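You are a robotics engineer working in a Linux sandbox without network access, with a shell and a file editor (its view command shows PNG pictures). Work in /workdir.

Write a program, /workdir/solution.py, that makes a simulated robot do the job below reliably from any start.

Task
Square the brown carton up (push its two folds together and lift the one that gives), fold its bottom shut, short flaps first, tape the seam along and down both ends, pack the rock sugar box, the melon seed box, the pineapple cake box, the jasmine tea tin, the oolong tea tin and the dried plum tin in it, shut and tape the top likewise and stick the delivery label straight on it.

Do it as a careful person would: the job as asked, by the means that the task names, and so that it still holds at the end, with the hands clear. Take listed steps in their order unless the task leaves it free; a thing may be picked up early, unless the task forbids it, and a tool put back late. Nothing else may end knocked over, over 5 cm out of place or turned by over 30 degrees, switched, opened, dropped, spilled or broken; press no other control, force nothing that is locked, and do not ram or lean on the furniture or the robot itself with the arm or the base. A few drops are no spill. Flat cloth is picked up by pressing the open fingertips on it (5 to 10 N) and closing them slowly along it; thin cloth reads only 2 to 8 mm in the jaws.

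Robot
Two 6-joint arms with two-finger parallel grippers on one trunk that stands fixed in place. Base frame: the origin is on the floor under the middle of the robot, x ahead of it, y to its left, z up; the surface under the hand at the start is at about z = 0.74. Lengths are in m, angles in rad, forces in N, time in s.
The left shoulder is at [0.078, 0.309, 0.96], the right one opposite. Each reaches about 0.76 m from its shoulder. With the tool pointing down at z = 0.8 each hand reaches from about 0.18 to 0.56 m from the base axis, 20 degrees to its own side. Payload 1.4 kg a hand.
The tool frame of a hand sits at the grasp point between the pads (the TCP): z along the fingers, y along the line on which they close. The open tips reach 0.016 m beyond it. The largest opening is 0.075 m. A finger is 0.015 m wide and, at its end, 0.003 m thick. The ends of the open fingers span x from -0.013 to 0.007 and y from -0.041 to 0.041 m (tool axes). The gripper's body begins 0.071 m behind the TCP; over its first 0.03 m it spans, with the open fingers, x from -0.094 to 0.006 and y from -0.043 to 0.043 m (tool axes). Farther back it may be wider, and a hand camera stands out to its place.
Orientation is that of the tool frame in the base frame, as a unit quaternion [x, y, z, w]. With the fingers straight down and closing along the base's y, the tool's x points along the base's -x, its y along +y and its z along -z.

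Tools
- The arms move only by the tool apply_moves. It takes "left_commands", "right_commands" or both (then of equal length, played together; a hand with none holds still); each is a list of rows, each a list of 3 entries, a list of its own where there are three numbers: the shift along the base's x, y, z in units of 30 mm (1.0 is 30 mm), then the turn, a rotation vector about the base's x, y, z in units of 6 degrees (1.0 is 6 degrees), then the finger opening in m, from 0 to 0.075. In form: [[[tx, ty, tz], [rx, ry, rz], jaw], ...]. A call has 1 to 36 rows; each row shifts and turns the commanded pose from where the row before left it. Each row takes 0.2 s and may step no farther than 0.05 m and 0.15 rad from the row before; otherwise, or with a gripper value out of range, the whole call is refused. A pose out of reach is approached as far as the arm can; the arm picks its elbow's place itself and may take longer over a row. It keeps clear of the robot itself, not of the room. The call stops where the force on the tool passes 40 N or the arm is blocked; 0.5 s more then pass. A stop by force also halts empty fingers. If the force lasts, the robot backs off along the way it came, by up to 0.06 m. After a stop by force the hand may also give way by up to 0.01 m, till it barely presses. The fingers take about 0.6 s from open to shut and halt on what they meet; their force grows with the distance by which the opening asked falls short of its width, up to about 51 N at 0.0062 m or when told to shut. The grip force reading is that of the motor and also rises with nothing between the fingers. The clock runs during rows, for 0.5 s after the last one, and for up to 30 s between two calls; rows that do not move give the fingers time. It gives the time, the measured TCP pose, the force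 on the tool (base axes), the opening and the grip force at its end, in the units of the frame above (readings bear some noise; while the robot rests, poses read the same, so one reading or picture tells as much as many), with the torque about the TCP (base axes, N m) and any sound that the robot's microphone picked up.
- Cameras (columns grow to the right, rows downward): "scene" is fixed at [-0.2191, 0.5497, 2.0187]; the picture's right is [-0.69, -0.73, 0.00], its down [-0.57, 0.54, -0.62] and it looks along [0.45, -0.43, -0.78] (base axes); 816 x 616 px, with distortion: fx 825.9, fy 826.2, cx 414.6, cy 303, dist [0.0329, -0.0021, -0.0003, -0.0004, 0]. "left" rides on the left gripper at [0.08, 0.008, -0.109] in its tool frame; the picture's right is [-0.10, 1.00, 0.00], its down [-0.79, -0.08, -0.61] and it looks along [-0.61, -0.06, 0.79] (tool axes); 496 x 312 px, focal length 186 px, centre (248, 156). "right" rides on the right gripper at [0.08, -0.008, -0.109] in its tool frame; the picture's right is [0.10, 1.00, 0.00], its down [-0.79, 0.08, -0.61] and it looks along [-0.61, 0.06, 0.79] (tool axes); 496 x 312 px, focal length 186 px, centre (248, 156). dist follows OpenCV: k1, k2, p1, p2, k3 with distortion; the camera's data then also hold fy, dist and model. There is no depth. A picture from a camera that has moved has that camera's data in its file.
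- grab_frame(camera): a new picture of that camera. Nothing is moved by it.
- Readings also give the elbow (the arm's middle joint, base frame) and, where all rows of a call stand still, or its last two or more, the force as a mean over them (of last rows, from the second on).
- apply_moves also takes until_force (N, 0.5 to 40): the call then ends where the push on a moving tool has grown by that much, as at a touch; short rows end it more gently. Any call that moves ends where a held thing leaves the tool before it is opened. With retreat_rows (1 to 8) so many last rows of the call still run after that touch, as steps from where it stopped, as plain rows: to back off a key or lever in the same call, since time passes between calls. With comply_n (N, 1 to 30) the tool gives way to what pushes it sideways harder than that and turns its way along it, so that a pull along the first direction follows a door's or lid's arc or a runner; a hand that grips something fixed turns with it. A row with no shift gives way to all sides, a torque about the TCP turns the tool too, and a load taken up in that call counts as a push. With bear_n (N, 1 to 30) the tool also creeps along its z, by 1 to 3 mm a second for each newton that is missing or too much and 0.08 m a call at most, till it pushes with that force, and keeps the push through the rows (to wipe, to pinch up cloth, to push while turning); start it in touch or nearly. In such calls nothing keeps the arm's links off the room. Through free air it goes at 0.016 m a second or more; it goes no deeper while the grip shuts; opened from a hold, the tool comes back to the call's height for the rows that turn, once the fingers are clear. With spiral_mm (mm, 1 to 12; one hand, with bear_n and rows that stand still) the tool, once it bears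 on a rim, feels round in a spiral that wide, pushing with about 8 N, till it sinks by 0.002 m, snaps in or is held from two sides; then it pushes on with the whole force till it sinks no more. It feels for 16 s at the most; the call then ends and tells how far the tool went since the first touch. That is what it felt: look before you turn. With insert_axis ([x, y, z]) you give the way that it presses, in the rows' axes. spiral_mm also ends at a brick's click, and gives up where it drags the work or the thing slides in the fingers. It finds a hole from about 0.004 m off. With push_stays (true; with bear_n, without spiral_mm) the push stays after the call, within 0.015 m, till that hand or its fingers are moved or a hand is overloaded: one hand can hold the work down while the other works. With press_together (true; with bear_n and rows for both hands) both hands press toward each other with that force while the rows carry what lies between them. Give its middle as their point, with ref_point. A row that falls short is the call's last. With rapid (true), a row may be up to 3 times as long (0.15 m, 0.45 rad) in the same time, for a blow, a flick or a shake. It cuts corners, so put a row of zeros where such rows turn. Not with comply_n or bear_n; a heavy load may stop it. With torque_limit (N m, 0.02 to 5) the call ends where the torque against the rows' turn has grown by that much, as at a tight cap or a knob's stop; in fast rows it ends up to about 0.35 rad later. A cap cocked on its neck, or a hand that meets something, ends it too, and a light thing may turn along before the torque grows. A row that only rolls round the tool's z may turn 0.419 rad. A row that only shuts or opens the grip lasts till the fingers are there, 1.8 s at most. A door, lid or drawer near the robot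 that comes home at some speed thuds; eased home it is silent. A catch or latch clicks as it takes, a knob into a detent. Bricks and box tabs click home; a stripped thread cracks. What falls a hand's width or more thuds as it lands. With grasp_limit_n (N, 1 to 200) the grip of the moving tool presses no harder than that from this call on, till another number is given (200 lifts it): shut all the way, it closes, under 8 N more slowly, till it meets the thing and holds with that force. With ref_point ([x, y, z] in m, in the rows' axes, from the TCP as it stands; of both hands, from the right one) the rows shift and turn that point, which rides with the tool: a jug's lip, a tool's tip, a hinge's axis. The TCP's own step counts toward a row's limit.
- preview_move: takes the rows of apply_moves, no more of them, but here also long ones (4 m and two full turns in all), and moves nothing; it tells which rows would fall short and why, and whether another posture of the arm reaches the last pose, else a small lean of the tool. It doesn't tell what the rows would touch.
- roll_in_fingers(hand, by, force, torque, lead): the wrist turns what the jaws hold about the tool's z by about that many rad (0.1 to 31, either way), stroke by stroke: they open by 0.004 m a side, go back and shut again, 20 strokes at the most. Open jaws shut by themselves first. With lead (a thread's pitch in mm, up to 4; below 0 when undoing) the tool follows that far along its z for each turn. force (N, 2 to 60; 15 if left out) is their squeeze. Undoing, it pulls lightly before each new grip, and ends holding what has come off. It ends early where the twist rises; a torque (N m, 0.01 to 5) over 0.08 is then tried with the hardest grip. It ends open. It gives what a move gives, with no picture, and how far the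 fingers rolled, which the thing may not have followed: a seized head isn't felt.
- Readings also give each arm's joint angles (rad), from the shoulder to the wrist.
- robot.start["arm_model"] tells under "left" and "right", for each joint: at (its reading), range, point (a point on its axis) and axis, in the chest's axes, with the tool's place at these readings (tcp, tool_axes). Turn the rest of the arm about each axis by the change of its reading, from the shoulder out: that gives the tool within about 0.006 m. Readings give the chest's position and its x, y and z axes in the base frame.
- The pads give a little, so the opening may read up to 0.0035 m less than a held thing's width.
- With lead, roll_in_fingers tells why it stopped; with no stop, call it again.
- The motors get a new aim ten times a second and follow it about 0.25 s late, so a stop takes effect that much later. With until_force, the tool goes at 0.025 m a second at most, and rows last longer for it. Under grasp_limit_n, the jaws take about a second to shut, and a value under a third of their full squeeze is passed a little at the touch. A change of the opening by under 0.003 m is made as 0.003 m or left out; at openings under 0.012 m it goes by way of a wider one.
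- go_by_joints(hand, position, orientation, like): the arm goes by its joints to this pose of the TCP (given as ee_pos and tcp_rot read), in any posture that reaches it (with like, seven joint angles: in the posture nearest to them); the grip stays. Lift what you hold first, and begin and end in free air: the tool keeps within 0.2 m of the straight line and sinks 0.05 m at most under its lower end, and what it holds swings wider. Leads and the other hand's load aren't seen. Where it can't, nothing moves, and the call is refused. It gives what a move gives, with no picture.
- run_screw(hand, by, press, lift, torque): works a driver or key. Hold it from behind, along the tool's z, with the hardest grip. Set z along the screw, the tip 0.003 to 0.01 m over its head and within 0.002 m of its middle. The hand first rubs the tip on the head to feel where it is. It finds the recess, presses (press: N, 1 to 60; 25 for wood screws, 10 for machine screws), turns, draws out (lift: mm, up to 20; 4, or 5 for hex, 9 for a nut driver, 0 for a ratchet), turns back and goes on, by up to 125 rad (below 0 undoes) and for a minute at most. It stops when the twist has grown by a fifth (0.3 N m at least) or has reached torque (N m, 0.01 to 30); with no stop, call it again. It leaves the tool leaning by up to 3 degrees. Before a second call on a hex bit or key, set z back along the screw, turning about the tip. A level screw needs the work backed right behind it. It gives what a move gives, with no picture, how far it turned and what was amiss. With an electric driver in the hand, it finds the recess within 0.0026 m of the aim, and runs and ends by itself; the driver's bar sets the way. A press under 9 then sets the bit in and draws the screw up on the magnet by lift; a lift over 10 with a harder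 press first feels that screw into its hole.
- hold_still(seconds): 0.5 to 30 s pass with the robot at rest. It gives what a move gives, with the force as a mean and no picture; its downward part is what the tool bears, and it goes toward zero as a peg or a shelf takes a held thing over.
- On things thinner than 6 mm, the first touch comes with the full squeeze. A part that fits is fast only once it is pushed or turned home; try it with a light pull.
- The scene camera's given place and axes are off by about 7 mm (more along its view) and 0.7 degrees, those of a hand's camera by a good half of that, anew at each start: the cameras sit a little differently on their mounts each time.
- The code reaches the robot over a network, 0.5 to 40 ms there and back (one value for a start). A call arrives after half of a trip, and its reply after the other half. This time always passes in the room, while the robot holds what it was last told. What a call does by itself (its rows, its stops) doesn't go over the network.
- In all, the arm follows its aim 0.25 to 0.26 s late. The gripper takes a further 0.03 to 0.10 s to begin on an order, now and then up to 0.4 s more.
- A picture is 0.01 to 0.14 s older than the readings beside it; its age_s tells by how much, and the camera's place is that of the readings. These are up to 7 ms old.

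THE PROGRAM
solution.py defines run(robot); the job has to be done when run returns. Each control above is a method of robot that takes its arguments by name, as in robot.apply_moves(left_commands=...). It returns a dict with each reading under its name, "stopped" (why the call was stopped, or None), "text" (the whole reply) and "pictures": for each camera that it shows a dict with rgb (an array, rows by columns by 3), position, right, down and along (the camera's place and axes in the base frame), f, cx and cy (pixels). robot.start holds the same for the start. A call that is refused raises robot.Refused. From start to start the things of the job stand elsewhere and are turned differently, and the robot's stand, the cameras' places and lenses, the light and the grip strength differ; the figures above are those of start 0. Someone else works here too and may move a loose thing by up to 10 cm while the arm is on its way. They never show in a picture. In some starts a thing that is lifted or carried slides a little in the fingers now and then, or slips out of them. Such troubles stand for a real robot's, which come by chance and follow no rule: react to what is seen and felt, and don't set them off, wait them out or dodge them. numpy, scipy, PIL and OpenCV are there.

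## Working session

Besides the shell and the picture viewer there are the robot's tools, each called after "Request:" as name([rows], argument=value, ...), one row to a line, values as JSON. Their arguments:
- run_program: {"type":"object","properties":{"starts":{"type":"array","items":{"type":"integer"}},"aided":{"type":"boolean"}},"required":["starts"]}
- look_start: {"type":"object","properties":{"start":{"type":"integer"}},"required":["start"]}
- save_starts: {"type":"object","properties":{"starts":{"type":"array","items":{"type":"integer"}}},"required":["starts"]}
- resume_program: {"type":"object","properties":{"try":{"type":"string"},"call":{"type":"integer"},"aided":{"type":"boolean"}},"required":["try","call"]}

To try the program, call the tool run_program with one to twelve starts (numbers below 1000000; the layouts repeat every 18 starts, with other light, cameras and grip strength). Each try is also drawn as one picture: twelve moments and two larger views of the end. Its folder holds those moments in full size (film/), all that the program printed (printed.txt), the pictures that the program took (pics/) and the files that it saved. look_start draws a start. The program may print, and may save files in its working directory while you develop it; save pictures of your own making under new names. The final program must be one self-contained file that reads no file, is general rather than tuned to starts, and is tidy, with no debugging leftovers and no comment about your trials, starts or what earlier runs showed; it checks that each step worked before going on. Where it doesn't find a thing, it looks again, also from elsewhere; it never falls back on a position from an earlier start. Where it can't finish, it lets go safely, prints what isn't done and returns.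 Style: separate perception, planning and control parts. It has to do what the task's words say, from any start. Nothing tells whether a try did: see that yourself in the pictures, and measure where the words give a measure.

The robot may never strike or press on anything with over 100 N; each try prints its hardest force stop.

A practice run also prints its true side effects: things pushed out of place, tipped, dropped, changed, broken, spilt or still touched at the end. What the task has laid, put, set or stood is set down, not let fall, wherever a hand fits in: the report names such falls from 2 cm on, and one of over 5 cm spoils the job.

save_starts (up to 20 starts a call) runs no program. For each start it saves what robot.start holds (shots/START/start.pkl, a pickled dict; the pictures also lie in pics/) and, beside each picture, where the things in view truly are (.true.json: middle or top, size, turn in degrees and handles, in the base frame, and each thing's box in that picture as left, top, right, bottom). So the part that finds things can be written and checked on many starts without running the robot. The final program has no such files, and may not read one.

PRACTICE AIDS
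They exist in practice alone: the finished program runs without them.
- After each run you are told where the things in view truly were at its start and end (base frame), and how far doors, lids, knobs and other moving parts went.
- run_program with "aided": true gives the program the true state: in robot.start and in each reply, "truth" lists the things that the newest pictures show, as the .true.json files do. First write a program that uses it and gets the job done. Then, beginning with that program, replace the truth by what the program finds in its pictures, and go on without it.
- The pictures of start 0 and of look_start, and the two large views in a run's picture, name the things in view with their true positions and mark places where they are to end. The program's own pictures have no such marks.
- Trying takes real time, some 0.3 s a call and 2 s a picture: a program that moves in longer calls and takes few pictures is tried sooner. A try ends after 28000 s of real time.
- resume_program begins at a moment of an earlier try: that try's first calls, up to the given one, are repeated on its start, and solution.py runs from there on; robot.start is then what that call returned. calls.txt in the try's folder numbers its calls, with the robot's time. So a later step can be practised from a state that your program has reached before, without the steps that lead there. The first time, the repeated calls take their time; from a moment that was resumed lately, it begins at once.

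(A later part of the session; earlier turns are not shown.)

```bash
cd /workdir; cat src/a_geometry.py src/b_arm.py src/c_things.py
```

```text
"""Set up a carton, tape its bottom, pack six goods, tape its top and label it.

The file has five parts: geometry, models (arm and things), perception, planning and control,
followed by the steps of the job. Lengths are in metres, forces in newtons and angles in degrees,
except joint angles and rotation vectors, which are in radians.
"""
import functools
import heapq
import itertools
import math
from dataclasses import dataclass, field, replace

import cv2
import numpy as np
from scipy.spatial.transform import Rotation

# ======================================================================================
# Geometry
# ======================================================================================

X, Y, Z = np.eye(3)
NONE = np.zeros(3)
TABLE = 0.74


def vec(*values):
    return np.array(values, float)


def norm(v):
    return float(np.linalg.norm(v))


def unit(v):
    return np.asarray(v, float) / norm(v)


def sin(degrees):
    return math.sin(math.radians(degrees))


def cos(degrees):
    return math.cos(math.radians(degrees))


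def heading(degrees):
    """Level unit vector at this azimuth."""
    return vec(cos(degrees), sin(degrees), 0)


def azimuth(v):
    return math.degrees(math.atan2(v[1], v[0]))


def wrap(degrees, period=360):
    return (degrees + period / 2) % period - period / 2


def at_height(p, z):
    return vec(p[0], p[1], z)


def from_rotvec(w):
    return cv2.Rodrigues(np.asarray(w, float))[0]


def to_rotvec(R):
    return Rotation.from_matrix(R).as_rotvec()


def turn(axis, degrees):
    return from_rotvec(unit(axis) * math.radians(degrees))


def frame(z, y):
    """Rotation whose z is given and whose y is as near as can be to the given one."""
    z = unit(z)
    y = unit(y - z * np.dot(y, z))
    return np.column_stack([np.cross(y, z), y, z])


def aim(toward, pitch, roll=0):
    """Tool frame with the fingers toward an azimuth, pitched below the level, closing level."""
    return frame(cos(pitch) * heading(toward) - sin(pitch) * Z, heading(toward + 90)) @ turn(Z, roll)


def box_distance(local, half, is_round):
    """Distance of points from a box or an upright cylinder about the origin; below 0 inside."""
    d = np.abs(local)
    d[..., 0] = np.where(is_round, np.hypot(d[..., 0], d[..., 1]), d[..., 0])
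    d[..., 1] *= np.logical_not(is_round)
    d -= half
    return np.linalg.norm(np.maximum(d, 0), axis=-1) + np.minimum(d.max(axis=-1), 0)


@dataclass
class Block:
    """An oriented box or cylinder: middle, half sizes and axes."""
    middle: np.ndarray
    half: np.ndarray
    axes: np.ndarray
    is_round: bool = False

    def distance(self, points):
        return box_distance((points - self.middle) @ self.axes, self.half, self.is_round)

    def corners(self):
        signs = np.array(list(itertools.product((-1, 1), repeat=3)))
        return self.middle + (signs * self.half) @ self.axes.T


def standing_block(place, size, yaw=0.0, foot=TABLE):
    return Block(at_height(place, foot + size[2] / 2), np.asarray(size, float) / 2, turn(Z, yaw))


# ======================================================================================
# Models: the arms
# ======================================================================================

LEFT, RIGHT = 'left', 'right'
SIDE = {LEFT: 1, RIGHT: -1}
OTHER = {LEFT: RIGHT, RIGHT: LEFT}
OPEN = 0.075
TIP = vec(-0.003, 0, 0.016)                 # end of the fingers, in the tool frame
CAMERA = vec(0.08, 0, -0.109)
WRIST_TO_TCP = vec(0.044, 0, 0.1664)
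UPPER_ARM, FOREARM, WRIST_LINK = 0.264, vec(0.245, 0, 0.06), 0.074
FLANGE = np.array([[0, 0, 1], [0, 1, 0], [-1, 0, 0.0]])
JOINT_MIN = vec(-2.583, -1.536, 0.035, -1.536, 0.17, -2.059)   # joint 5 is kept off its singular ends
JOINT_MAX = vec(3.019, 2.059, 3.054, 1.536, 2.97, 2.059)
STIFFNESS = vec(80, 80, 80, 10, 10, 10)     # N m per radian
HEAD = Block(vec(-0.005, 0, 1.495), vec(0.07, 0.105, 0.05), np.eye(3))
TRUNK = Block(vec(0, 0, 0.86), vec(0.15, 0.4, 0.04), np.eye(3))
MAST = Block(vec(-0.03, 0, 1.2), vec(0.03, 0.03, 0.3), np.eye(3))


def arm_base(hand):
    return vec(0.06, 0.3 * SIDE[hand], 0.96)


def ideal_chain(hand, q):
    """Joint places, joint axes, the axes of the forearm and the pose of the tool, as the robot reckons them."""
    s = SIDE[hand]
    A1 = from_rotvec(-s * q[0] * Z)
    A2 = A1 @ from_rotvec(q[1] * Y)
    A3 = A2 @ from_rotvec((q[2] - math.pi / 2) * Y)
    A4 = A3 @ from_rotvec(q[3] * Y)
    A5 = A4 @ from_rotvec(s * (q[4] - math.pi / 2) * Z)
    R = A5 @ from_rotvec(-s * q[5] * X) @ FLANGE
    shoulder = arm_base(hand) + 0.02 * A1[:, 0]
    elbow = shoulder + UPPER_ARM * A2[:, 2]
    bend = elbow + A3 @ FOREARM
    wrist = bend + WRIST_LINK * A4[:, 0]
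    places = np.array([arm_base(hand), shoulder, elbow, bend, wrist, wrist])
    axes = np.array([-s * Z, A1[:, 1], A1[:, 1], A1[:, 1], s * A4[:, 2], -s * A5[:, 0]])
    return places, axes, A3, wrist + R @ WRIST_TO_TCP, R


def ideal_pose(hand, q):
    return ideal_chain(hand, q)[3:]


def ideal_joints(hand, p, R):
    """Joint angles for a tool pose, and how much farther the arm could stretch."""
    s = SIDE[hand]
    w = p - R @ WRIST_TO_TCP - arm_base(hand)
    swing = math.atan2(w[1], w[0])
    A = from_rotvec(swing * Z)
    z = A.T @ R[:, 2]
    yaw = math.asin(min(1, max(-1, z[1])))
    pitch = math.atan2(-z[2], z[0])
    if pitch < -math.pi / 2:
        pitch += 2 * math.pi
    out = math.hypot(w[0], w[1]) - 0.02 - WRIST_LINK * math.cos(pitch)
    up = w[2] + WRIST_LINK * math.sin(pitch)
    span, lower = math.hypot(out, up), math.hypot(FOREARM[0], FOREARM[2])
    fold = math.acos(min(1, max(-1, (span ** 2 - UPPER_ARM ** 2 - lower ** 2) / (2 * UPPER_ARM * lower))))
    q2 = math.atan2(out, up) - math.atan2(lower * math.sin(fold), UPPER_ARM + lower * math.cos(fold))
    q3 = fold + math.atan2(FOREARM[2], FOREARM[0])
    B = (A @ from_rotvec(pitch * Y) @ from_rotvec(yaw * Z)).T @ R @ FLANGE.T
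    q = vec(-s * swing, q2, q3, pitch - q2 - q3 + math.pi / 2, math.pi / 2 + s * yaw,
            -s * math.atan2(B[2, 1], B[1, 1]))
    return q, UPPER_ARM + lower - span


def joint_room(q):
    return min((q - JOINT_MIN).min(), (JOINT_MAX - q).min())


def sag(q):
    """How far the joints give under the arm's own weight without the motors reading it."""
    wrist = 1.1 * math.sin(q[1] + q[2] + q[3])
    elbow = wrist + 4.9 * math.sin(q[1] + q[2] - 0.24)
    return vec(0, 0.0014 * (elbow + 9 * math.sin(q[1])), 0.0014 * elbow, 0.0096 * wrist, 0, 0)


FINGER_BALLS = np.array([[-0.003, 0.001, 0.012, 0.004], [-0.007, 0.003, -0.002, 0.007], [-0.003, 0.005, -0.022, 0.009],
                         [-0.025, 0.005, -0.016, 0.009], [-0.005, 0.009, -0.042, 0.011], [-0.03, 0.008, -0.038, 0.012],
                         [-0.055, 0.008, -0.037, 0.011]]
                        + [[x, 0.012, -0.06, 0.013] for x in (-0.005, -0.031, -0.057, -0.083)])
PALM_BALLS = np.array([[x, y, -0.088, 0.02] for x in (-0.076, -0.044, -0.012) for y in (-0.024, 0, 0.024)]
                      + [[-0.044, 0, -0.125, 0.034], [*CAMERA, 0.02], [0.045, 0, -0.125, 0.012],
                         [0.015, 0, -0.135, 0.012]])
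TIP_BALLS = 6
FINGER_CORNERS = np.array([[x, y, 0.016] for x in (-0.013, 0.007) for y in (0, 0.003)]
                          + [[0.007, 0, -0.07], [0.007, 0.025, -0.07], [0.007, 0.025, -0.05], [-0.065, 0, -0.035],
                             [-0.065, 0.02, -0.05]])


def hand_balls(jaw):
    """The gripper as balls (x, y, z, radius) in the tool frame, the TIP_BALLS of the fingers' ends first."""
    finger = FINGER_BALLS + vec(0, jaw / 2, 0, 0)
    return np.vstack([np.stack([finger, finger * vec(1, -1, 1, 1)], axis=1).reshape(-1, 4), PALM_BALLS])


class Arm:
    """An arm as it truly stands, in terms of the joint angles that its motors read.

    Its errors are six joint offsets and the shift of the tool in a middling posture.
    """

    def __init__(self, hand, errors=(0,) * 9):
        self.hand, self.offsets, self.shift = hand, vec(*errors[:6]), NONE
        middling = vec(0.38, 0.15 * SIDE[hand], 0.82)
        self.shift = middling + errors[6:9] - self.pose(ideal_joints(hand, middling, aim(0, 90))[0])[0]

    def chain(self, q):
        places, axes, forearm, p, R = ideal_chain(self.hand, q + self.offsets + sag(q))
        return places + self.shift, axes, forearm, p + self.shift, R

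    def pose(self, q):
        return self.chain(q)[3:]

    def joints(self, p, R):
        """Joint angles for a tool pose, and the room left to the nearest limit (below 0: out of reach)."""
        q, stretch = ideal_joints(self.hand, p - self.shift, R)
        q = q - self.offsets - sag(q - self.offsets)
        return q, min(joint_room(q), 10 * stretch)

    def aims(self, waypoint, load=None):
        """The joint aims that make the soft arm hold a waypoint, and the room left to their limits."""
        q, room = self.joints(waypoint.p, waypoint.R)
        pushes = [(waypoint.force, waypoint.p if waypoint.point is None else waypoint.point)]
        if load is not None:
            pushes.append((load.weight * Z, waypoint.p + waypoint.R @ load.centre))
        elif not waypoint.force.any() and not waypoint.torque.any():
            return q, room
        places, axes = self.chain(q)[:2]
        moments = sum(np.cross(point - places, force) for force, point in pushes) + waypoint.torque
        q = q + (axes * moments).sum(axis=1) / STIFFNESS
        return q, min(room, joint_room(q))

    def balls(self, q, jaw, load=None):
        """The gripper, what it holds and the links, as balls in the base frame."""
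        (_, shoulder, elbow, bend, wrist, _), axes, forearm, p, R = self.chain(q)
        tool = hand_balls(jaw) if load is None else np.vstack([hand_balls(jaw), load.balls])
        root = elbow + FOREARM[2] * forearm[:, 2]
        links = [[*(wrist + out * SIDE[self.hand] * axes[4]), 0.033] for out in (0, 0.045, 0.077)] + [[*bend, 0.045]]
        links += [[*(root + (bend - root) * t), 0.038] for t in (0.8, 0.6, 0.4, 0.2)] + [[*(root + elbow) / 2, 0.06]]
        links += [[*(shoulder + (elbow - shoulder) * t), 0.045] for t in (0.75, 0.5, 0.25)] + [[*shoulder, 0.06]]
        return np.vstack([np.column_stack([p + tool[:, :3] @ R.T, tool[:, 3]]), links])


@dataclass
class Load:
    """What a hand holds: its weight, centre of mass and balls, in the tool frame."""
    weight: float
    centre: np.ndarray
    balls: np.ndarray


@dataclass
class Waypoint:
    """Where the tool is to be, and the force (at a point) and torque that it is to exert there."""
    p: np.ndarray
    R: np.ndarray
    jaw: float = 0.0
    force: np.ndarray = field(default_factory=NONE.copy)
    point: np.ndarray = None
    torque: np.ndarray = field(default_factory=NONE.copy)

    def shifted(self, by, **changes):
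        point = None if self.point is None else self.point + by
        return replace(self, p=self.p + by, point=point, **changes)

    def turned(self, Q, pivot, **changes):
        point = None if self.point is None else pivot + Q @ (self.point - pivot)
        return replace(self, p=pivot + Q @ (self.p - pivot), R=Q @ self.R, point=point, **changes)


def fingertip(point, R, force=NONE, jaw=0.0):
    """Waypoint that has the end of the fingers at a point."""
    return Waypoint(point - R @ TIP, R, jaw, force, point)


# ======================================================================================
# Models: the things
# ======================================================================================

class Prism:
    """A convex prism about the origin, from its outline (anticlockwise) and its height along z."""

    def __init__(self, outline, height):
        n = len(outline)
        self.corners = np.array([[*p, z] for z in (-height / 2, height / 2) for p in outline])
        along = np.roll(outline, -1, axis=0) - np.asarray(outline)
        self.normals = np.array([unit(vec(d[1], -d[0], 0)) for d in along] + [-Z, Z])
        self.offsets = (self.corners @ self.normals.T).max(axis=0)
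        # each edge: its two corners and its two faces
        self.edges = np.array([edge for i in range(n) for edge in (
            (i, (i + 1) % n, i, n), (n + i, n + (i + 1) % n, i, n + 1), (i, n + i, i, (i - 1) % n))])


@functools.cache
def cuboid(x, y, z):
    return Prism([(-x / 2, -y / 2), (x / 2, -y / 2), (x / 2, y / 2), (-x / 2, y / 2)], z)


@functools.cache
def cylinder(diameter, height):
    return Prism([0.503 * diameter * heading(a)[:2] for a in range(0, 360, 15)], height)


@dataclass
class Solid:
    """A prism in its place. One without a colour is not looked for, it only hides others."""
    shape: Prism
    middle: np.ndarray
    axes: np.ndarray
    colour: str = None

    def block(self):
        return Block(self.middle, self.shape.corners.max(axis=0), self.axes, len(self.shape.corners) > 8)

    def moved(self, R, p):
        return replace(self, middle=p + R @ self.middle, axes=R @ self.axes)

    def reach_of_rays(self, origin, directions):
        """How far each ray goes before it enters; infinite where it misses."""
        normals = self.shape.normals @ self.axes.T
        rate = directions @ normals.T
        crossing = (self.shape.offsets - normals @ (origin - self.middle)) / np.where(rate == 0, 1e-12, rate)
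        enter = np.where(rate < 0, crossing, -np.inf).max(axis=1)
        leave = np.where(rate >= 0, crossing, np.inf).min(axis=1)
        return np.where((enter < leave) & (enter > 0), enter, np.inf)


def solids_of(things):
    return [solid for thing in things for solid in thing.solids()]


def blocks_of(things):
    return [solid.block() for solid in solids_of(things)]


@dataclass
class Good:
    """One of the goods: place is under its middle, and its first size lies along yaw."""
    name: str
    colour: str
    size: tuple
    is_round: bool
    place: np.ndarray = None
    yaw: float = 0.0

    def middle(self):
        return self.place + self.size[2] / 2 * Z

    def solids(self):
        shape = cylinder(*self.size[1:]) if self.is_round else cuboid(*self.size)
        return [Solid(shape, self.middle(), turn(Z, self.yaw), self.colour)]


GOODS = [Good('rock sugar box', 'blue', (0.048, 0.066, 0.036), False),
         Good('melon seed box', 'yellow', (0.05, 0.068, 0.038), False),
         Good('pineapple cake box', 'orange', (0.05, 0.062, 0.03), False),
         Good('jasmine tea tin', 'green', (0.052, 0.052, 0.04), True),
         Good('oolong tea tin', 'red', (0.052, 0.052, 0.04), True),
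         Good('dried plum tin', 'purple', (0.05, 0.05, 0.034), True)]

HALF_LENGTH, HALF_WIDTH = 0.1115, 0.0763    # from the middle of the carton to the middles of its walls
BOARD, FLAP = 0.0035, 0.075
LONG_HINGE, SHORT_HINGE = 0.051, 0.047      # from the middle of the walls' height
NEAR, FAR = 'near', 'far'
SHORT_FLAPS, LONG_FLAPS = (LEFT, RIGHT), (NEAR, FAR)


@dataclass
class Carton:
    """The carton, with its length along yaw (to the robot's right) and place under its middle.

    The flaps are those of the end that is worked on: it is up, or toward the robot where the carton
    lies. The other end is taped shut or has its flaps straight. Shear is 90 where it is square.
    """
    place: np.ndarray
    yaw: float
    lying: bool = False
    taped: bool = False
    shear: float = 90.0
    flaps: dict = field(default_factory=lambda: dict.fromkeys(SHORT_FLAPS + LONG_FLAPS, 0.0))

    @property
    def along(self):
        return heading(self.yaw)

    @property
    def across(self):
        return heading(self.yaw + 90)

    def point(self, along=0.0, across=0.0, up=0.0):
        return self.place + along * self.along + across * self.across + up * Z

    def axes(self):
        """Its length, its width and the way to the end that is worked on."""
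        return np.column_stack([self.along, Z, -self.across] if self.lying else [self.along, self.across, Z])

    def middle(self):
        if self.lying:
            return self.point(up=HALF_WIDTH * sin(self.shear) + BOARD / 2)
        return self.point(up=LONG_HINGE + (BOARD / 2 if self.taped else FLAP))

    def top(self):
        """The middle of the seam once the upper flaps are shut."""
        return self.middle() + (LONG_HINGE + BOARD / 2) * Z

    def wall(self, side):
        """The middle of a wall, the way along it and the way inward."""
        length, width, end = self.axes().T
        slant = cos(self.shear) * length + sin(self.shear) * width
        offset, way = {NEAR: (-HALF_WIDTH * slant, length), FAR: (HALF_WIDTH * slant, -length),
                       LEFT: (-HALF_LENGTH * length, -slant), RIGHT: (HALF_LENGTH * length, slant)}[side]
        return self.middle() + offset, way, np.cross(end, way)

    def hinge(self, side):
        """The middle of a flap's crease, the way along it and the way inward."""
        middle, way, inward = self.wall(side)
        return middle + (LONG_HINGE if side in LONG_FLAPS else SHORT_HINGE) * self.axes()[:, 2], way, inward

    def with_flaps(self, **angles):
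        return replace(self, flaps={**self.flaps, **angles})

    def solids(self):
        end, solids = self.axes()[:, 2], []
        for side, angle in self.flaps.items():
            middle, way, inward = self.wall(side)
            half, hinge = (HALF_LENGTH, LONG_HINGE) if side in LONG_FLAPS else (HALF_WIDTH, SHORT_HINGE)
            solids.append(Solid(cuboid(2 * half + BOARD, 2 * hinge, BOARD), middle,
                                np.column_stack([way, end, -inward]), 'brown'))
            for sign, fold in ((1, angle), (-1, 90 * self.taped)):
                out = sign * cos(fold) * end + sin(fold) * inward
                solids.append(Solid(cuboid(2 * half - BOARD, FLAP, BOARD), middle + sign * hinge * end + FLAP / 2 * out,
                                    np.column_stack([way, out, np.cross(way, out)]), 'brown'))
        return solids


@dataclass
class FlatCarton:
    """The carton as it comes, with its two outer folds along yaw from its middle."""
    place: np.ndarray
    yaw: float
    size = (0.37, 2 * (LONG_HINGE + FLAP), 0.01)

    def fold(self, side):
        return self.place - SIDE[side] * self.size[0] / 2 * heading(self.yaw)

    def solids(self):
        return [Solid(cuboid(*self.size), self.place + self.size[2] / 2 * Z, turn(Z, self.yaw), 'brown')]


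LABEL_SIZE = (0.114, 0.076, 0.0004)
LABEL_LEVEL, LABEL_OVERHANG = TABLE + 0.075, 0.03


@dataclass
class Feeder:
    """The label feeder; place is under the label's middle, and yaw points away from its free end."""
    place: np.ndarray
    yaw: float
    loaded: bool = True

    def free_end(self):
        return at_height(self.place, LABEL_LEVEL) - LABEL_SIZE[0] / 2 * heading(self.yaw)

    def solids(self):
        R = turn(Z, self.yaw)
        body = Solid(cuboid(0.108, 0.119, 0.074), self.place + R @ vec(0.03, 0, 0.037), R, 'dark')
        return [body] + [Solid(cuboid(*LABEL_SIZE), at_height(self.place, LABEL_LEVEL), R, 'white')] * self.loaded


GUN_LEVEL = 0.029                           # half its thickness
GUN_ROLL, GUN_ROLLER = vec(0.0375, 0.0085, 0), vec(0.1425, -0.0515, 0)
GUN_HANDLE = vec(-0.087, -0.0185, 0)


@dataclass
class Gun:
    """The tape gun, lying on its side, with its head toward yaw."""
    place: np.ndarray
    yaw: float

    def pose(self):
        return self.place + GUN_LEVEL * Z, turn(Z, self.yaw)

    def solids(self):
        p, R = self.pose()
        parts = [(cylinder(0.108, 0.05), GUN_ROLL, 'brown'), (cylinder(0.076, 0.002), GUN_ROLL + 0.025 * Z, 'red'),
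                 (cuboid(0.128, 0.022, 0.031), GUN_HANDLE, 'red'), (cylinder(0.022, 0.052), GUN_ROLLER, 'dark'),
                 (cuboid(0.06, 0.04, 0.058), vec(0.11, -0.03, 0), None)]
        return [Solid(shape, p + R @ middle, R, colour) for shape, middle, colour in parts]
```

```bash
cd /workdir; cat src/d_vision.py src/d_wfind.py
```

```text
# ======================================================================================
# Perception: pictures
# ======================================================================================

# Colours as (log red / green, log green / blue), from pale to deep, once the table has its own colour.
COLOURS = {'table': [(0.07, 0.19)], 'white': [(0.0, 0.02)], 'brown': [(0.23, 0.35), (0.38, 0.62), (0.44, 0.85)],
           'blue': [(-0.16, -0.21), (-0.7, -0.57)], 'yellow': [(0.14, 0.65), (0.26, 1.7)],
           'orange': [(0.44, 0.4), (0.64, 0.72), (0.76, 1.4)], 'green': [(-0.2, 0.22), (-0.62, 0.5)],
           'red': [(0.58, 0.1), (1.15, 0.14)], 'purple': [(0.17, -0.28), (0.45, -0.72)]}
EDGE_BIAS = 0.5     # pixels by which the brighter side of an edge seems to spread


def chroma(rgb):
    logs = np.log(np.maximum(rgb, 0) + 0.015)
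    return np.stack([logs[..., 0] - logs[..., 1], logs[..., 1] - logs[..., 2]], axis=-1)


@functools.cache
def colour_chart(colour):
    """For chromas from -2 to 2 in steps of 0.01: how surely each is the named colour."""
    grid = np.stack(np.mgrid[-200:201, -200:201], axis=-1) / 100
    distance = {}
    for name, line in COLOURS.items():
        shades = [shade for a, b in zip(line, line[1:]) for shade in np.linspace(a, b, 12)] or line
        distance[name] = np.min([np.linalg.norm(grid - shade, axis=-1) for shade in shades], axis=0)
    mine = distance.pop(colour)
    return np.clip(0.5 + (np.min(list(distance.values()), axis=0) - mine) / 0.12, 0, 1)


def likeness(rgb, colour):
    """How surely (0 to 1) each pixel has the named colour; the table has a brightness of about 0.5."""
    c, light = chroma(rgb), rgb.max(axis=-1)
    if colour == 'dark':
        return np.clip((0.36 - light) / 0.1, 0, 1) * np.clip(3.5 - 10 * np.linalg.norm(c + vec(0.03, 0.1), axis=-1), 0, 1)
    index = np.clip(100 * c + 200.5, 0, 400).astype(int)
    darkest = {'white': 0.6, 'table': 0.2}.get(colour, 0.06)
    return colour_chart(colour)[index[..., 0], index[..., 1]] * np.clip(0.5 + 4 * (light / darkest - 1), 0, 1)


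@dataclass
class View:
    """A colour-balanced picture with its camera; hidden marks the pixels that the robot may cover."""
    rgb: np.ndarray
    position: np.ndarray
    axes: np.ndarray
    focal: np.ndarray
    centre: np.ndarray
    lens: np.ndarray
    hidden: np.ndarray = None

    @classmethod
    def of(cls, picture):
        return cls(picture['rgb'].astype(np.float32) / 255, vec(*picture['position']),
                   np.column_stack([picture['right'], picture['down'], picture['along']]),
                   vec(picture['f'], picture.get('fy', picture['f'])), vec(picture['cx'], picture['cy']) - 0.5,
                   vec(*picture.get('dist', [0] * 5)), np.zeros(picture['rgb'].shape[:2], np.uint8))

    def depth(self, points):
        return (points - self.position) @ self.axes[:, 2]

    def project(self, points):
        local = (np.atleast_2d(points) - self.position) @ self.axes
        x, y = (local[:, :2] / np.maximum(local[:, 2:], 1e-3)).T
        if self.lens.any():
            k1, k2, p1, p2, k3 = self.lens
            r = np.minimum(x * x + y * y, 1.0)
            gain = 1 + r * (k1 + r * (k2 + r * k3))
            x, y = x * gain + 2 * p1 * x * y + p2 * (r + 2 * x * x), y * gain + p1 * (r + 2 * y * y) + 2 * p2 * x * y
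        return np.column_stack([x, y]) * self.focal + self.centre

    def rays(self, pixels):
        flat = (np.atleast_2d(pixels) - self.centre) / self.focal
        if self.lens.any():
            flat = cv2.undistortPoints(flat[:, None], np.eye(3), self.lens)[:, 0]
        rays = np.column_stack([flat, np.ones(len(flat))]) @ self.axes.T
        return rays / np.linalg.norm(rays, axis=1, keepdims=True)

    def on_level(self, pixels, z):
        rays = self.rays(pixels)
        return self.position + rays * (z - self.position[2]) / np.minimum(rays[:, 2:], -1e-3)

    def is_open(self, pixels):
        """Whether pixels lie in the picture and clear of the robot."""
        height, width = self.hidden.shape
        column, row = np.moveaxis(np.rint(np.clip(pixels, -1, 9999)).astype(int), -1, 0)
        inside = (column > 0) & (column < width - 1) & (row > 0) & (row < height - 1)
        return inside & (self.hidden[row * inside, column * inside] == 0)

    def shows(self, points):
        return (self.depth(points) > 0.03) & self.is_open(self.project(points))

    def sample(self, pixels):
        """Colours at an array (rows, columns, 2) of pixel places."""
        return cv2.remap(self.rgb, pixels.astype(np.float32), None, cv2.INTER_LINEAR, borderMode=cv2.BORDER_REPLICATE)

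    def hide(self, corners, border):
        """Mark as hidden what a convex body with these corners covers."""
        ahead = list(zip(corners, self.depth(corners) - 0.01))
        points = [p for p, d in ahead if d > 0]
        points += [p + (q - p) * d / (d - e) for p, d in ahead for q, e in ahead if d > 0 >= e]
        if points:
            hull = cv2.convexHull(self.project(np.array(points)).astype(np.int32))
            cv2.fillConvexPoly(self.hidden, hull, 1)
            cv2.polylines(self.hidden, [hull], True, 1, 2 * border)

    def hide_own_hand(self, p, R, jaw):
        for side in (1, -1):
            self.hide(p + (FINGER_CORNERS + jaw / 2 * Y) * vec(1, side, 1) @ R.T, 6)
        palm = Block(vec(-0.044, 0, -0.078), vec(0.051, max(0.045, jaw / 2 + 0.025), 0.02), np.eye(3))
        self.hide(p + palm.corners() @ R.T, 6)

    def hide_balls(self, balls):
        for ball, pixel, depth in zip(balls, self.project(balls[:, :3]), self.depth(balls[:, :3])):
            if depth > ball[3] and np.abs(pixel).max() < 1500:
                radius = self.focal[0] * (ball[3] + 0.012) * (norm(ball[:3] - self.position) / depth) / depth
                cv2.circle(self.hidden, np.rint(pixel).astype(int).tolist(), int(radius), 1, -1)


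def table_gains(view):
    """Factors for red, green and blue that give the table its standard colour, or None if too little shows."""
    spots = np.array([[x, y, TABLE] for x in np.arange(0.3, 0.72, 0.008) for y in np.arange(-0.6, 0.15, 0.008)])
    spots = spots[view.shows(spots)]
    if len(spots) < 400:
        return None
    rgb = view.sample(view.project(spots)[None])[0]
    c = chroma(rgb)
    near = (np.linalg.norm(c - COLOURS['table'][0], axis=1) < 0.2) & (rgb[:, 1] > 0.55 * np.percentile(rgb[:, 1], 70))
    if near.sum() < 250:
        return None
    usual = np.median(c[near], axis=0)
    for _ in range(5):
        usual = c[near & (np.linalg.norm(c - usual, axis=1) <= max(0.07, np.linalg.norm(c[near] - usual, axis=1).min()))].mean(axis=0)
    red, blue = COLOURS['table'][0] - usual
    green = np.median(rgb[near & (np.linalg.norm(c - usual, axis=1) < 0.1), 1])
    return (0.47 / green * np.exp(vec(red, 0, -blue))).astype(np.float32)


# ======================================================================================
# Perception: fitting outlines
# ======================================================================================

class Outline:
    """Points on the outlines of some solids as a view shows them, with the picture's edges near each."""

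    def __init__(self, view, solids, reach):
        owner, local, tangent = self._points(view, solids)
        self.owner, self.local = owner, local
        points = self.points(solids)
        rays = points - view.position
        distance = np.linalg.norm(rays, axis=1)
        keep = view.shows(points) & (points[:, 2] > TABLE - 0.004)
        for i, solid in enumerate(solids):
            keep &= (owner == i) | (solid.reach_of_rays(view.position, rays / distance[:, None]) > distance - 0.004)
        self.owner, self.local, points, tangent = owner[keep], local[keep], points[keep], tangent[keep]
        self.pixels = view.project(points)
        self.offsets, self.weights, self.normals = np.zeros((0, 4)), np.zeros((0, 4)), np.zeros((0, 2))
        if len(points):
            along = view.project(points + 1e-4 * tangent) - self.pixels
            self.normals = np.column_stack([along[:, 1], -along[:, 0]]) / np.linalg.norm(along, axis=1, keepdims=True)
            middles = np.array([solid.middle for solid in solids])[self.owner]
            inward = view.project(points + 1e-3 * (middles - points)) - self.pixels
            self.normals *= -np.sign((inward * self.normals).sum(axis=1, keepdims=True))
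            self._find_edges(view, solids, reach)

    @staticmethod
    def _points(view, solids):
        owner, local, tangent = [0], [NONE + 99], [X]
        for i, solid in enumerate(solids):
            shape, eye = solid.shape, (view.position - solid.middle) @ solid.axes
            facing = shape.normals @ eye > shape.offsets
            rim = shape.edges[facing[shape.edges[:, 2]] != facing[shape.edges[:, 3]]] if solid.colour else []
            for a, b, _, _ in rim:
                a, b = shape.corners[a], shape.corners[b]
                count = int(view.focal[0] * norm(np.cross(a - eye, b - eye)) / norm((a + b) / 2 - eye) ** 2 / 5 + 0.7)
                count = min(count, 40) if norm(b - a) > 1.2 * BOARD else 0
                owner += [i] * count
                local += [a + (b - a) * (k + 0.5) / count for k in range(count)]
                tangent += [solid.axes @ (b - a) / norm(b - a)] * count
        return np.array(owner), np.array(local), np.array(tangent)

    def points(self, solids):
        axes = np.array([solid.axes for solid in solids])[self.owner]
        return np.array([solid.middle for solid in solids])[self.owner] + np.einsum('nij,nj->ni', axes, self.local)

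    def _behind(self, view, solids):
        """For each point: whether its own colour lies beyond it, and whether that is the same flat face."""
        rays = view.rays(self.pixels + 3 * self.normals)
        reaches = np.array([solid.reach_of_rays(view.position, rays) for solid in solids])
        beyond, hit = reaches.argmin(axis=0), np.isfinite(reaches.min(axis=0))
        colours = np.array([str(solid.colour) for solid in solids])
        faces, middles = np.array([s.axes[:, 2] for s in solids]), np.array([s.middle for s in solids])
        alike = hit & (colours[beyond] == colours[self.owner])
        level = (np.abs((faces[beyond] * faces[self.owner]).sum(axis=1)) > 0.95) & (
            np.abs(((middles[beyond] - middles[self.owner]) * faces[self.owner]).sum(axis=1)) < 0.008)
        return colours[self.owner], alike, alike & level

    def _find_edges(self, view, solids, reach):
        """Keep, for each point, the four likeliest edges along its normal."""
        colours, inner, flush = self._behind(view, solids)
        steps = np.arange(-reach - 4, reach + 5)
        line = self.pixels[:, None] + steps[:, None] * self.normals[:, None]
        side = self.normals[:, None, ::-1] * vec(1.3, -1.3)
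        rgb = sum(view.sample(line + k * side) for k in (-1, 0, 1)) / 3
        own = np.zeros(rgb.shape[:2])
        for colour in set(colours):
            own[colours == colour] = likeness(rgb[colours == colour], colour)
        step = np.linalg.norm(rgb[:, 2:] - rgb[:, :-2], axis=-1) / ((rgb[:, 2:] + rgb[:, :-2]).mean(axis=-1) / 2 + 0.1)
        before, at, after = step[:, 2:-4], step[:, 3:-3], step[:, 4:-2]
        inside, outside = (own[:, :-8] + own[:, 1:-7] + own[:, 2:-6]) / 3, (own[:, 7:-1] + own[:, 8:]) / 2
        clear = view.is_open(line)
        weight = (np.clip(at / 0.12 - 0.25, 0, 1) * ((at >= before) & (at > after)) * clear[:, 2:-6] * clear[:, 6:-2]
                  * np.clip(1.5 * inside, 0, 1) * np.where(inner[:, None], 0.6 * outside, 1 - 0.9 * outside))
        offset = steps[4:-4] + 0.5 * (before - after) / np.minimum(before - 2 * at + after, -1e-6)
        offset += EDGE_BIAS * np.where(colours == 'white', -1, 1)[:, None]
        best = np.argsort(-weight * (1 - 0.3 * np.abs(steps[4:-4]) / reach), axis=1)[:, :4]
        self.offsets = np.clip(np.take_along_axis(offset, best, 1), -reach - 1, reach + 1)[~flush]
        self.weights = np.take_along_axis(weight, best, 1)[~flush]
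        self.owner, self.local, self.pixels, self.normals, self.inner = (
            a[~flush] for a in (self.owner, self.local, self.pixels, self.normals, inner))

    def share(self):
        """How much of it lies on edges of the picture."""
        return (self.weights * np.exp(-0.5 * (self.offsets / 1.2) ** 2)).max(axis=1).sum() / max(len(self.pixels), 12)

    def shifts(self, view, solids):
        """How far each point has moved along its normal, in pixels, with the view and solids changed."""
        return ((view.project(self.points(solids)) - self.pixels) * self.normals).sum(axis=1)


@dataclass
class Fit:
    values: np.ndarray
    spread: np.ndarray      # how far off each value may still be
    found: float            # how many outline points lie on an edge of the picture
    points: int

    @property
    def share(self):
        return self.found / max(self.points, 12)


def fit_outlines(scene, guess, spread, reaches=(16, 6, 3), tries=300, matched=None):
    """The values near guess for which scene(values), a list of (view, solids), best fits its pictures.

    Outlines that have been matched to their edges already may be given for the first round.
    """
    guess, spread = np.asarray(guess, float), np.asarray(spread, float)
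    size, chance = len(guess), np.random.default_rng(0)
    at, fit = np.zeros(size), Fit(guess, spread, 0, 0)
    for reach in reaches:
        outlines = matched or [Outline(view, solids, reach) for view, solids in scene(guess + at * spread)]
        matched = None
        offsets, weights = (np.vstack([getattr(o, name) for o in outlines]) for name in ('offsets', 'weights'))
        if len(offsets) < 6:
            break
        shifts = np.column_stack([np.concatenate([o.shifts(*seen) for o, seen in zip(outlines, scene(
            guess + (at + 0.01 * nudge) * spread))]) for nudge in np.eye(size, size + 1, 1).T])
        offsets, slopes = offsets - shifts[:, :1], (shifts[:, 1:] - shifts[:, :1]) / 0.01

        def support(step, width):
            return weights * np.exp(-0.5 * ((offsets - (step @ slopes.T)[..., None]) / width) ** 2)

        def worth(step, width):
            return 0.5 * support(step, width).max(axis=-1).sum(axis=-1) - 0.5 * ((at + step) ** 2).sum(axis=-1)

        def climb(step, width):
            while True:
                for _ in range(4):
                    pull = support(step, width)
                    pull /= (pull.sum(axis=1, keepdims=True) + 0.15) * (2 * width ** 2)
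                    normal = (slopes.T * pull.sum(axis=1)) @ slopes + np.eye(size)
                    step = np.linalg.solve(normal, slopes.T @ (pull * offsets).sum(axis=1) - at)
                if width <= 1:
                    return step, normal
                width = max(1.0, 0.6 * width)

        starts = [(np.zeros(size), reach / 2), (np.zeros(size), 1.5)]
        if tries and reach > 4:
            steps = chance.normal(0, 1, (tries, size))
            steps /= np.maximum(1, np.sqrt(((steps @ slopes.T) ** 2).mean(axis=1, keepdims=True)) / (0.7 * reach))
            starts += [(step, reach / 5) for step in steps[np.argsort(-worth(steps, reach / 5))[:4]]]
        step, normal = max((climb(*start) for start in starts), key=lambda result: worth(result[0], 1.2))
        at = at + step
        fit = Fit(guess + at * spread, spread * np.sqrt(np.diag(np.linalg.inv(normal))),
                  float(support(step, 1.2).max(axis=1).sum()), len(offsets))
    return fit


# ======================================================================================
# Perception: finding things
# ======================================================================================

SCENE = 'scene'
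SURE = 0.45         # share of an outline that has to lie on edges of the pictures


def placed(thing, values):
    return replace(thing, place=vec(values[0], values[1], thing.place[2]), yaw=values[2])


def hiding(things):
    return [replace(solid, colour=None) for solid in solids_of(things)]


def refine(thing, views, others=(), shift=0.012, spin=8.0):
    """The thing in the place nearby where its outline fits best, and the fit.

    Each view is allowed a small error of its own, in height and in its line of sight.
    """
    cover = hiding(others)

    def scene(values):
        solids = placed(thing, values).solids() + cover
        return [(replace(view, position=view.position + error[0] * Z, centre=view.centre + error[1:]), solids)
                for view, error in zip(views, values[3:].reshape(-1, 3))]

    views = [view for view in views if any(view.shows(solid.block().corners()).any() for solid in thing.solids())]
    reach = max([view.focal[0] * 2 * shift / norm(thing.place - view.position) for view in views] + [7])
    fit = fit_outlines(scene, [*thing.place[:2], thing.yaw] + [0, 0, 0] * len(views),
                       [shift, shift, spin] + [0.0015, 0.4, 0.4] * len(views), (int(min(reach, 24)), 5, 3) if views else ())
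    return placed(thing, fit.values), fit


def colour_spots(thing):
    """By colour: points spread over the solids of a thing and points on the table around it, about its place."""
    solids, spots = [s for s in placed(thing, NONE).solids() if s.colour and s.block().half[0] > 0.02], {}
    for solid in solids:
        half = solid.shape.corners.max(axis=0) * (0.75 if solid.block().is_round else 0.92)
        steps = [np.linspace(-h, h, min(6, max(2, round(h / 0.012)))) if h > 0.006 else [h] for h in half]
        steps[2] = steps[2][-1:] if solid.axes[2, 2] > 0.9 else steps[2]
        spots.setdefault(solid.colour, []).extend(solid.middle + solid.axes @ p for p in itertools.product(*steps))
    corners = np.vstack([solid.block().corners() for solid in solids])
    around = [at_height(corners[(corners @ heading(a)).argmax()] + 0.025 * heading(a), TABLE) for a in range(15, 360, 30)]
    return {colour: (np.array(points[::1 + len(points) // 40]), np.array(around)) for colour, points in spots.items()}


def likely_places(thing, views, low, high, yaws, step):
    """The places (x, y, yaw) where the pictures show all the colours of a thing and not around it, best first."""
    grid = np.array(list(itertools.product(np.arange(low[0], high[0], step), np.arange(low[1], high[1], step), [0])))

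    def mean_at(view, shown, spots):
        points = (grid[:, None] + spots).reshape(-1, 3)
        column, row = np.clip(view.project(points) + 1.5, 0, vec(*shown.shape[::-1]) - 1).astype(int).T
        return shown[row, column].reshape(len(grid), -1).mean(axis=1)

    by_colour = []
    for colour, (spots, around) in colour_spots(thing).items():
        by_colour.append(np.zeros((len(yaws), len(grid))))
        for view in views:
            own = likeness(view.rgb, colour)
            inside, outside = np.pad((own - 0.3) * (view.hidden == 0), 1), np.pad(own * (view.hidden == 0), 1)
            for i, R in enumerate(turn(Z, yaw) for yaw in yaws):
                by_colour[-1][i] += mean_at(view, inside, spots @ R.T) - 0.7 * mean_at(view, outside, around @ R.T)
    scores = np.mean(by_colour, axis=0) + np.min(by_colour, axis=0)
    while scores.max() > 0.05:
        i, k = np.unravel_index(scores.argmax(), scores.shape)
        yield vec(grid[k, 0], grid[k, 1], yaws[i])
        scores[:, np.linalg.norm(grid - grid[k], axis=1) < 0.045] = 0


def search(thing, views, low, high, yaws, others=(), step=0.012):
    """Look for a thing anywhere between two corners; None if it isn't seen."""
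    thing = replace(thing, place=TABLE * Z)
    spins = (-45, 0, 45, 90) if isinstance(thing, Good) and not thing.is_round else (0,)
    found = []
    for values in itertools.islice(likely_places(thing, views, low, high, yaws, step), 3):
        found += [refine(placed(thing, values + spin * Z), views, others, 0.012, 12) for spin in spins]
    found = [(candidate, fit) for candidate, fit in found if fit.share > SURE and not any(
        block.distance(candidate.place + 0.015 * Z) < 0.005 for block in blocks_of(others))]
    return max(found, key=lambda pair: pair[1].found * pair[1].share)[0] if found else None


def find_again(thing, views, others, shift=0.01, spin=5.0):
    """The thing near its last place or, if it has been moved, a little way off; None if it isn't seen well."""
    found, fit = refine(thing, views, others, shift, spin)
    if fit.share < 0.65:
        yaws = thing.yaw + (np.zeros(1) if isinstance(thing, Good) else np.arange(-48, 49, 8))
        moved = search(thing, views, thing.place - 0.15, thing.place + 0.15, yaws, others)
        if moved is not None:
            found, fit = max((found, fit), refine(moved, views, others, 0.01, 5), key=lambda pair: pair[1].share)
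    return found if fit.share > SURE and fit.found > 14 and fit.spread[:2].max() < 0.002 else None


def confirmed(things, views):
    """Those of the named things whose outlines the views bear out."""
    def is_seen(name):
        solids = things[name].solids() + hiding(thing for other, thing in things.items() if other != name)
        outlines = [Outline(view, solids, 3) for view in views]
        return sum(o.share() * len(o.pixels) for o in outlines) > SURE * sum(len(o.pixels) for o in outlines)

    return {name: thing for name, thing in things.items() if is_seen(name)}


def find_on_table(views, known):
    """Add to the known things, by name, those that the views show."""
    wanted = [('carton', FlatCarton(NONE, 0), (0.2, -0.55), (0.7, 0.15), np.arange(-150, -29, 6), 0.02),
              ('gun', Gun(NONE, 0), (0.25, -0.85), (0.75, -0.25), np.arange(-180, 180, 12), 0.016),
              ('feeder', Feeder(NONE, 0), (0.4, -0.45), (0.9, 0.3), np.arange(-60, 61, 12), 0.014)]
    wanted += [(good.name, good, (0.15, -0.3), (0.9, 0.55), [0], 0.01) for good in GOODS]
    known = dict(known)
    for name, thing, low, high, yaws, step in wanted:
        thing = known.get(name) or search(thing, views, low, high, yaws, list(known.values()), step)
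        if thing is not None:
            known[name] = thing
    return known


class TableMap:
    """Where the table is, and what stands on it apart from the known things."""
    LOW, CELL, SHAPE = vec(0.1, -0.95), 0.01, (85, 155)

    def __init__(self, views, things):
        cells = np.indices(self.SHAPE).reshape(2, -1).T
        spots = np.column_stack([self.LOW + self.CELL * cells, np.full(len(cells), TABLE)])
        solids = solids_of(things)
        votes, seen = np.zeros(len(spots)), np.zeros(len(spots))
        for view in views:
            rays = spots - view.position
            clear = view.shows(spots) & (rays[:, 2] < -0.3 * np.linalg.norm(rays, axis=1))
            for solid in solids:
                clear[clear] = solid.reach_of_rays(view.position, rays[clear]) > 1
            rgb = view.sample(view.project(spots).reshape(*self.SHAPE, 2)).reshape(-1, 3)
            votes += clear * likeness(rgb, 'table') * (rgb.max(axis=1) < 0.68)
            seen += clear
        under = np.min([block.distance(spots) for block in blocks_of(things)], axis=0) < 0.025
        bare = ((votes > 0.45 * seen) | under).reshape(self.SHAPE).astype(np.uint8)
        bare = cv2.morphologyEx(bare, cv2.MORPH_OPEN, np.ones((4, 4), np.uint8))
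        parts = cv2.connectedComponents(bare, connectivity=4)[1]
        top = parts == np.bincount(parts[under.reshape(self.SHAPE) & (parts > 0)]).argmax()
        self.top = cv2.fillConvexPoly(np.zeros_like(bare), cv2.convexHull(cv2.findNonZero(top.astype(np.uint8))), 1)
        taken = (seen.reshape(self.SHAPE) > 0) & (bare == 0) & (np.maximum.accumulate(
            cv2.erode(self.top, np.ones((7, 7), np.uint8)), axis=0) > 0)
        self.taken = cv2.morphologyEx(taken.astype(np.uint8), cv2.MORPH_OPEN, np.ones((4, 4), np.uint8))
        self.room = cv2.distanceTransform(self.top & (1 - self.taken), cv2.DIST_L2, 3) * self.CELL

    def room_at(self, points):
        """How far points are from the table's edge and from unknown things."""
        cells = np.rint((np.atleast_2d(points)[:, :2] - self.LOW) / self.CELL).astype(int)
        return self.room[tuple(np.clip(cells, 0, np.array(self.SHAPE) - 1).T)]

    def blocks(self, strip=6, height=0.3):
        """The unknown things, each reaching from its front to the far side of the table."""
        blocks = []
        for first in range(0, self.SHAPE[1] - strip, strip):
            rows = np.flatnonzero(self.taken[:, first:first + strip].sum(axis=1) >= strip / 2)
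            if len(rows):
                front = self.LOW + self.CELL * vec(rows[0], first + strip / 2 - 0.5)
                blocks.append(standing_block(front + vec(0.3, 0), (0.6, strip * self.CELL, height)))
        return blocks


# ======================================================================================
# Perception: calibration
# ======================================================================================

@dataclass
class Shot:
    """A picture with its camera as given, and the joint readings of the arm that carries it."""
    camera: str
    view: View
    joints: np.ndarray = None


class Calibration:
    """How the arms and the cameras truly stand: nine errors for each arm, then six for each camera."""
    SPREAD = np.concatenate([[0.015, 0.015, 0.015, 0.05, 0.04, 0.04, 0.004, 0.004, 0.004]] * 2
                            + [[0.004] * 3 + [0.005] * 3] * 2 + [[0.007, 0.007, 0.012] + [0.012] * 3])

    def __init__(self, values=np.zeros(len(SPREAD))):
        self.values = values
        self.arm = {LEFT: Arm(LEFT, values[:9]), RIGHT: Arm(RIGHT, values[9:18])}
        self.mount = dict(zip((LEFT, RIGHT, SCENE), values[18:].reshape(3, 6)))

    def view(self, shot):
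        view, error = shot.view, self.mount[shot.camera]
        position, axes = view.position + view.axes @ error[:3], view.axes @ from_rotvec(error[3:])
        if shot.camera != SCENE:
            (p0, R0), (p, R) = ideal_pose(shot.camera, shot.joints), self.arm[shot.camera].pose(shot.joints)
            position, axes = p + R @ R0.T @ (position - p0), R @ R0.T @ axes
        return replace(view, position=position, axes=axes)


def match_freely(view, solids, pivot):
    """The outline of solids, matched to a picture whose camera may be well off; None if there is no match."""
    def scene(values):
        E = from_rotvec(values[3:])
        return [(replace(view, position=pivot + values[:3] + E @ (view.position - pivot), axes=E @ view.axes), solids)]

    fit = fit_outlines(scene, np.zeros(6), [0.018] * 3 + [0.05] * 3, (32, 10, 4), 1500)
    return Outline(*scene(fit.values)[0], 3) if fit.share > 0.5 and fit.found > 25 else None


def calibrate(shots, things):
    """Fit the errors of the arms and cameras, and the places of the things, to all the pictures at once.

    Returns the calibration, the things and how many pictures of each camera agreed.
    """
    given, size = Calibration(), len(Calibration.SPREAD)
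    solids = solids_of(things.values())
    matches = [(shot, Outline(shot.view, solids, 3) if shot.camera == SCENE else
                match_freely(given.view(shot), solids, ideal_pose(shot.camera, shot.joints)[0])) for shot in shots]
    matches = [(shot, outline) for shot, outline in matches if outline is not None]

    def unpack(values):
        return Calibration(values[:size]), {name: placed(thing, pose) for (name, thing), pose
                                            in zip(things.items(), values[size:].reshape(-1, 3))}

    def scene_of(chosen):
        def scene(values):
            calibration, moved = unpack(values)
            solids = solids_of(moved.values())
            return [(calibration.view(shot), solids) for shot in chosen]
        return scene

    guess = np.concatenate([np.zeros(size)] + [[*thing.place[:2], thing.yaw] for thing in things.values()])
    spread = np.concatenate([Calibration.SPREAD] + [[0.03, 0.03, 10]] * len(things))
    used, outlines = zip(*matches)
    fit = fit_outlines(scene_of(used), guess, spread, (40, 6, 3, 3), 0, outlines)
    agreed = dict.fromkeys((LEFT, RIGHT, SCENE), 0)
    for shot, (view, solids) in zip(shots, scene_of(shots)(fit.values)):
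        agreed[shot.camera] += int(Outline(view, solids, 3).share() > SURE)
    return *unpack(fit.values), agreed
```

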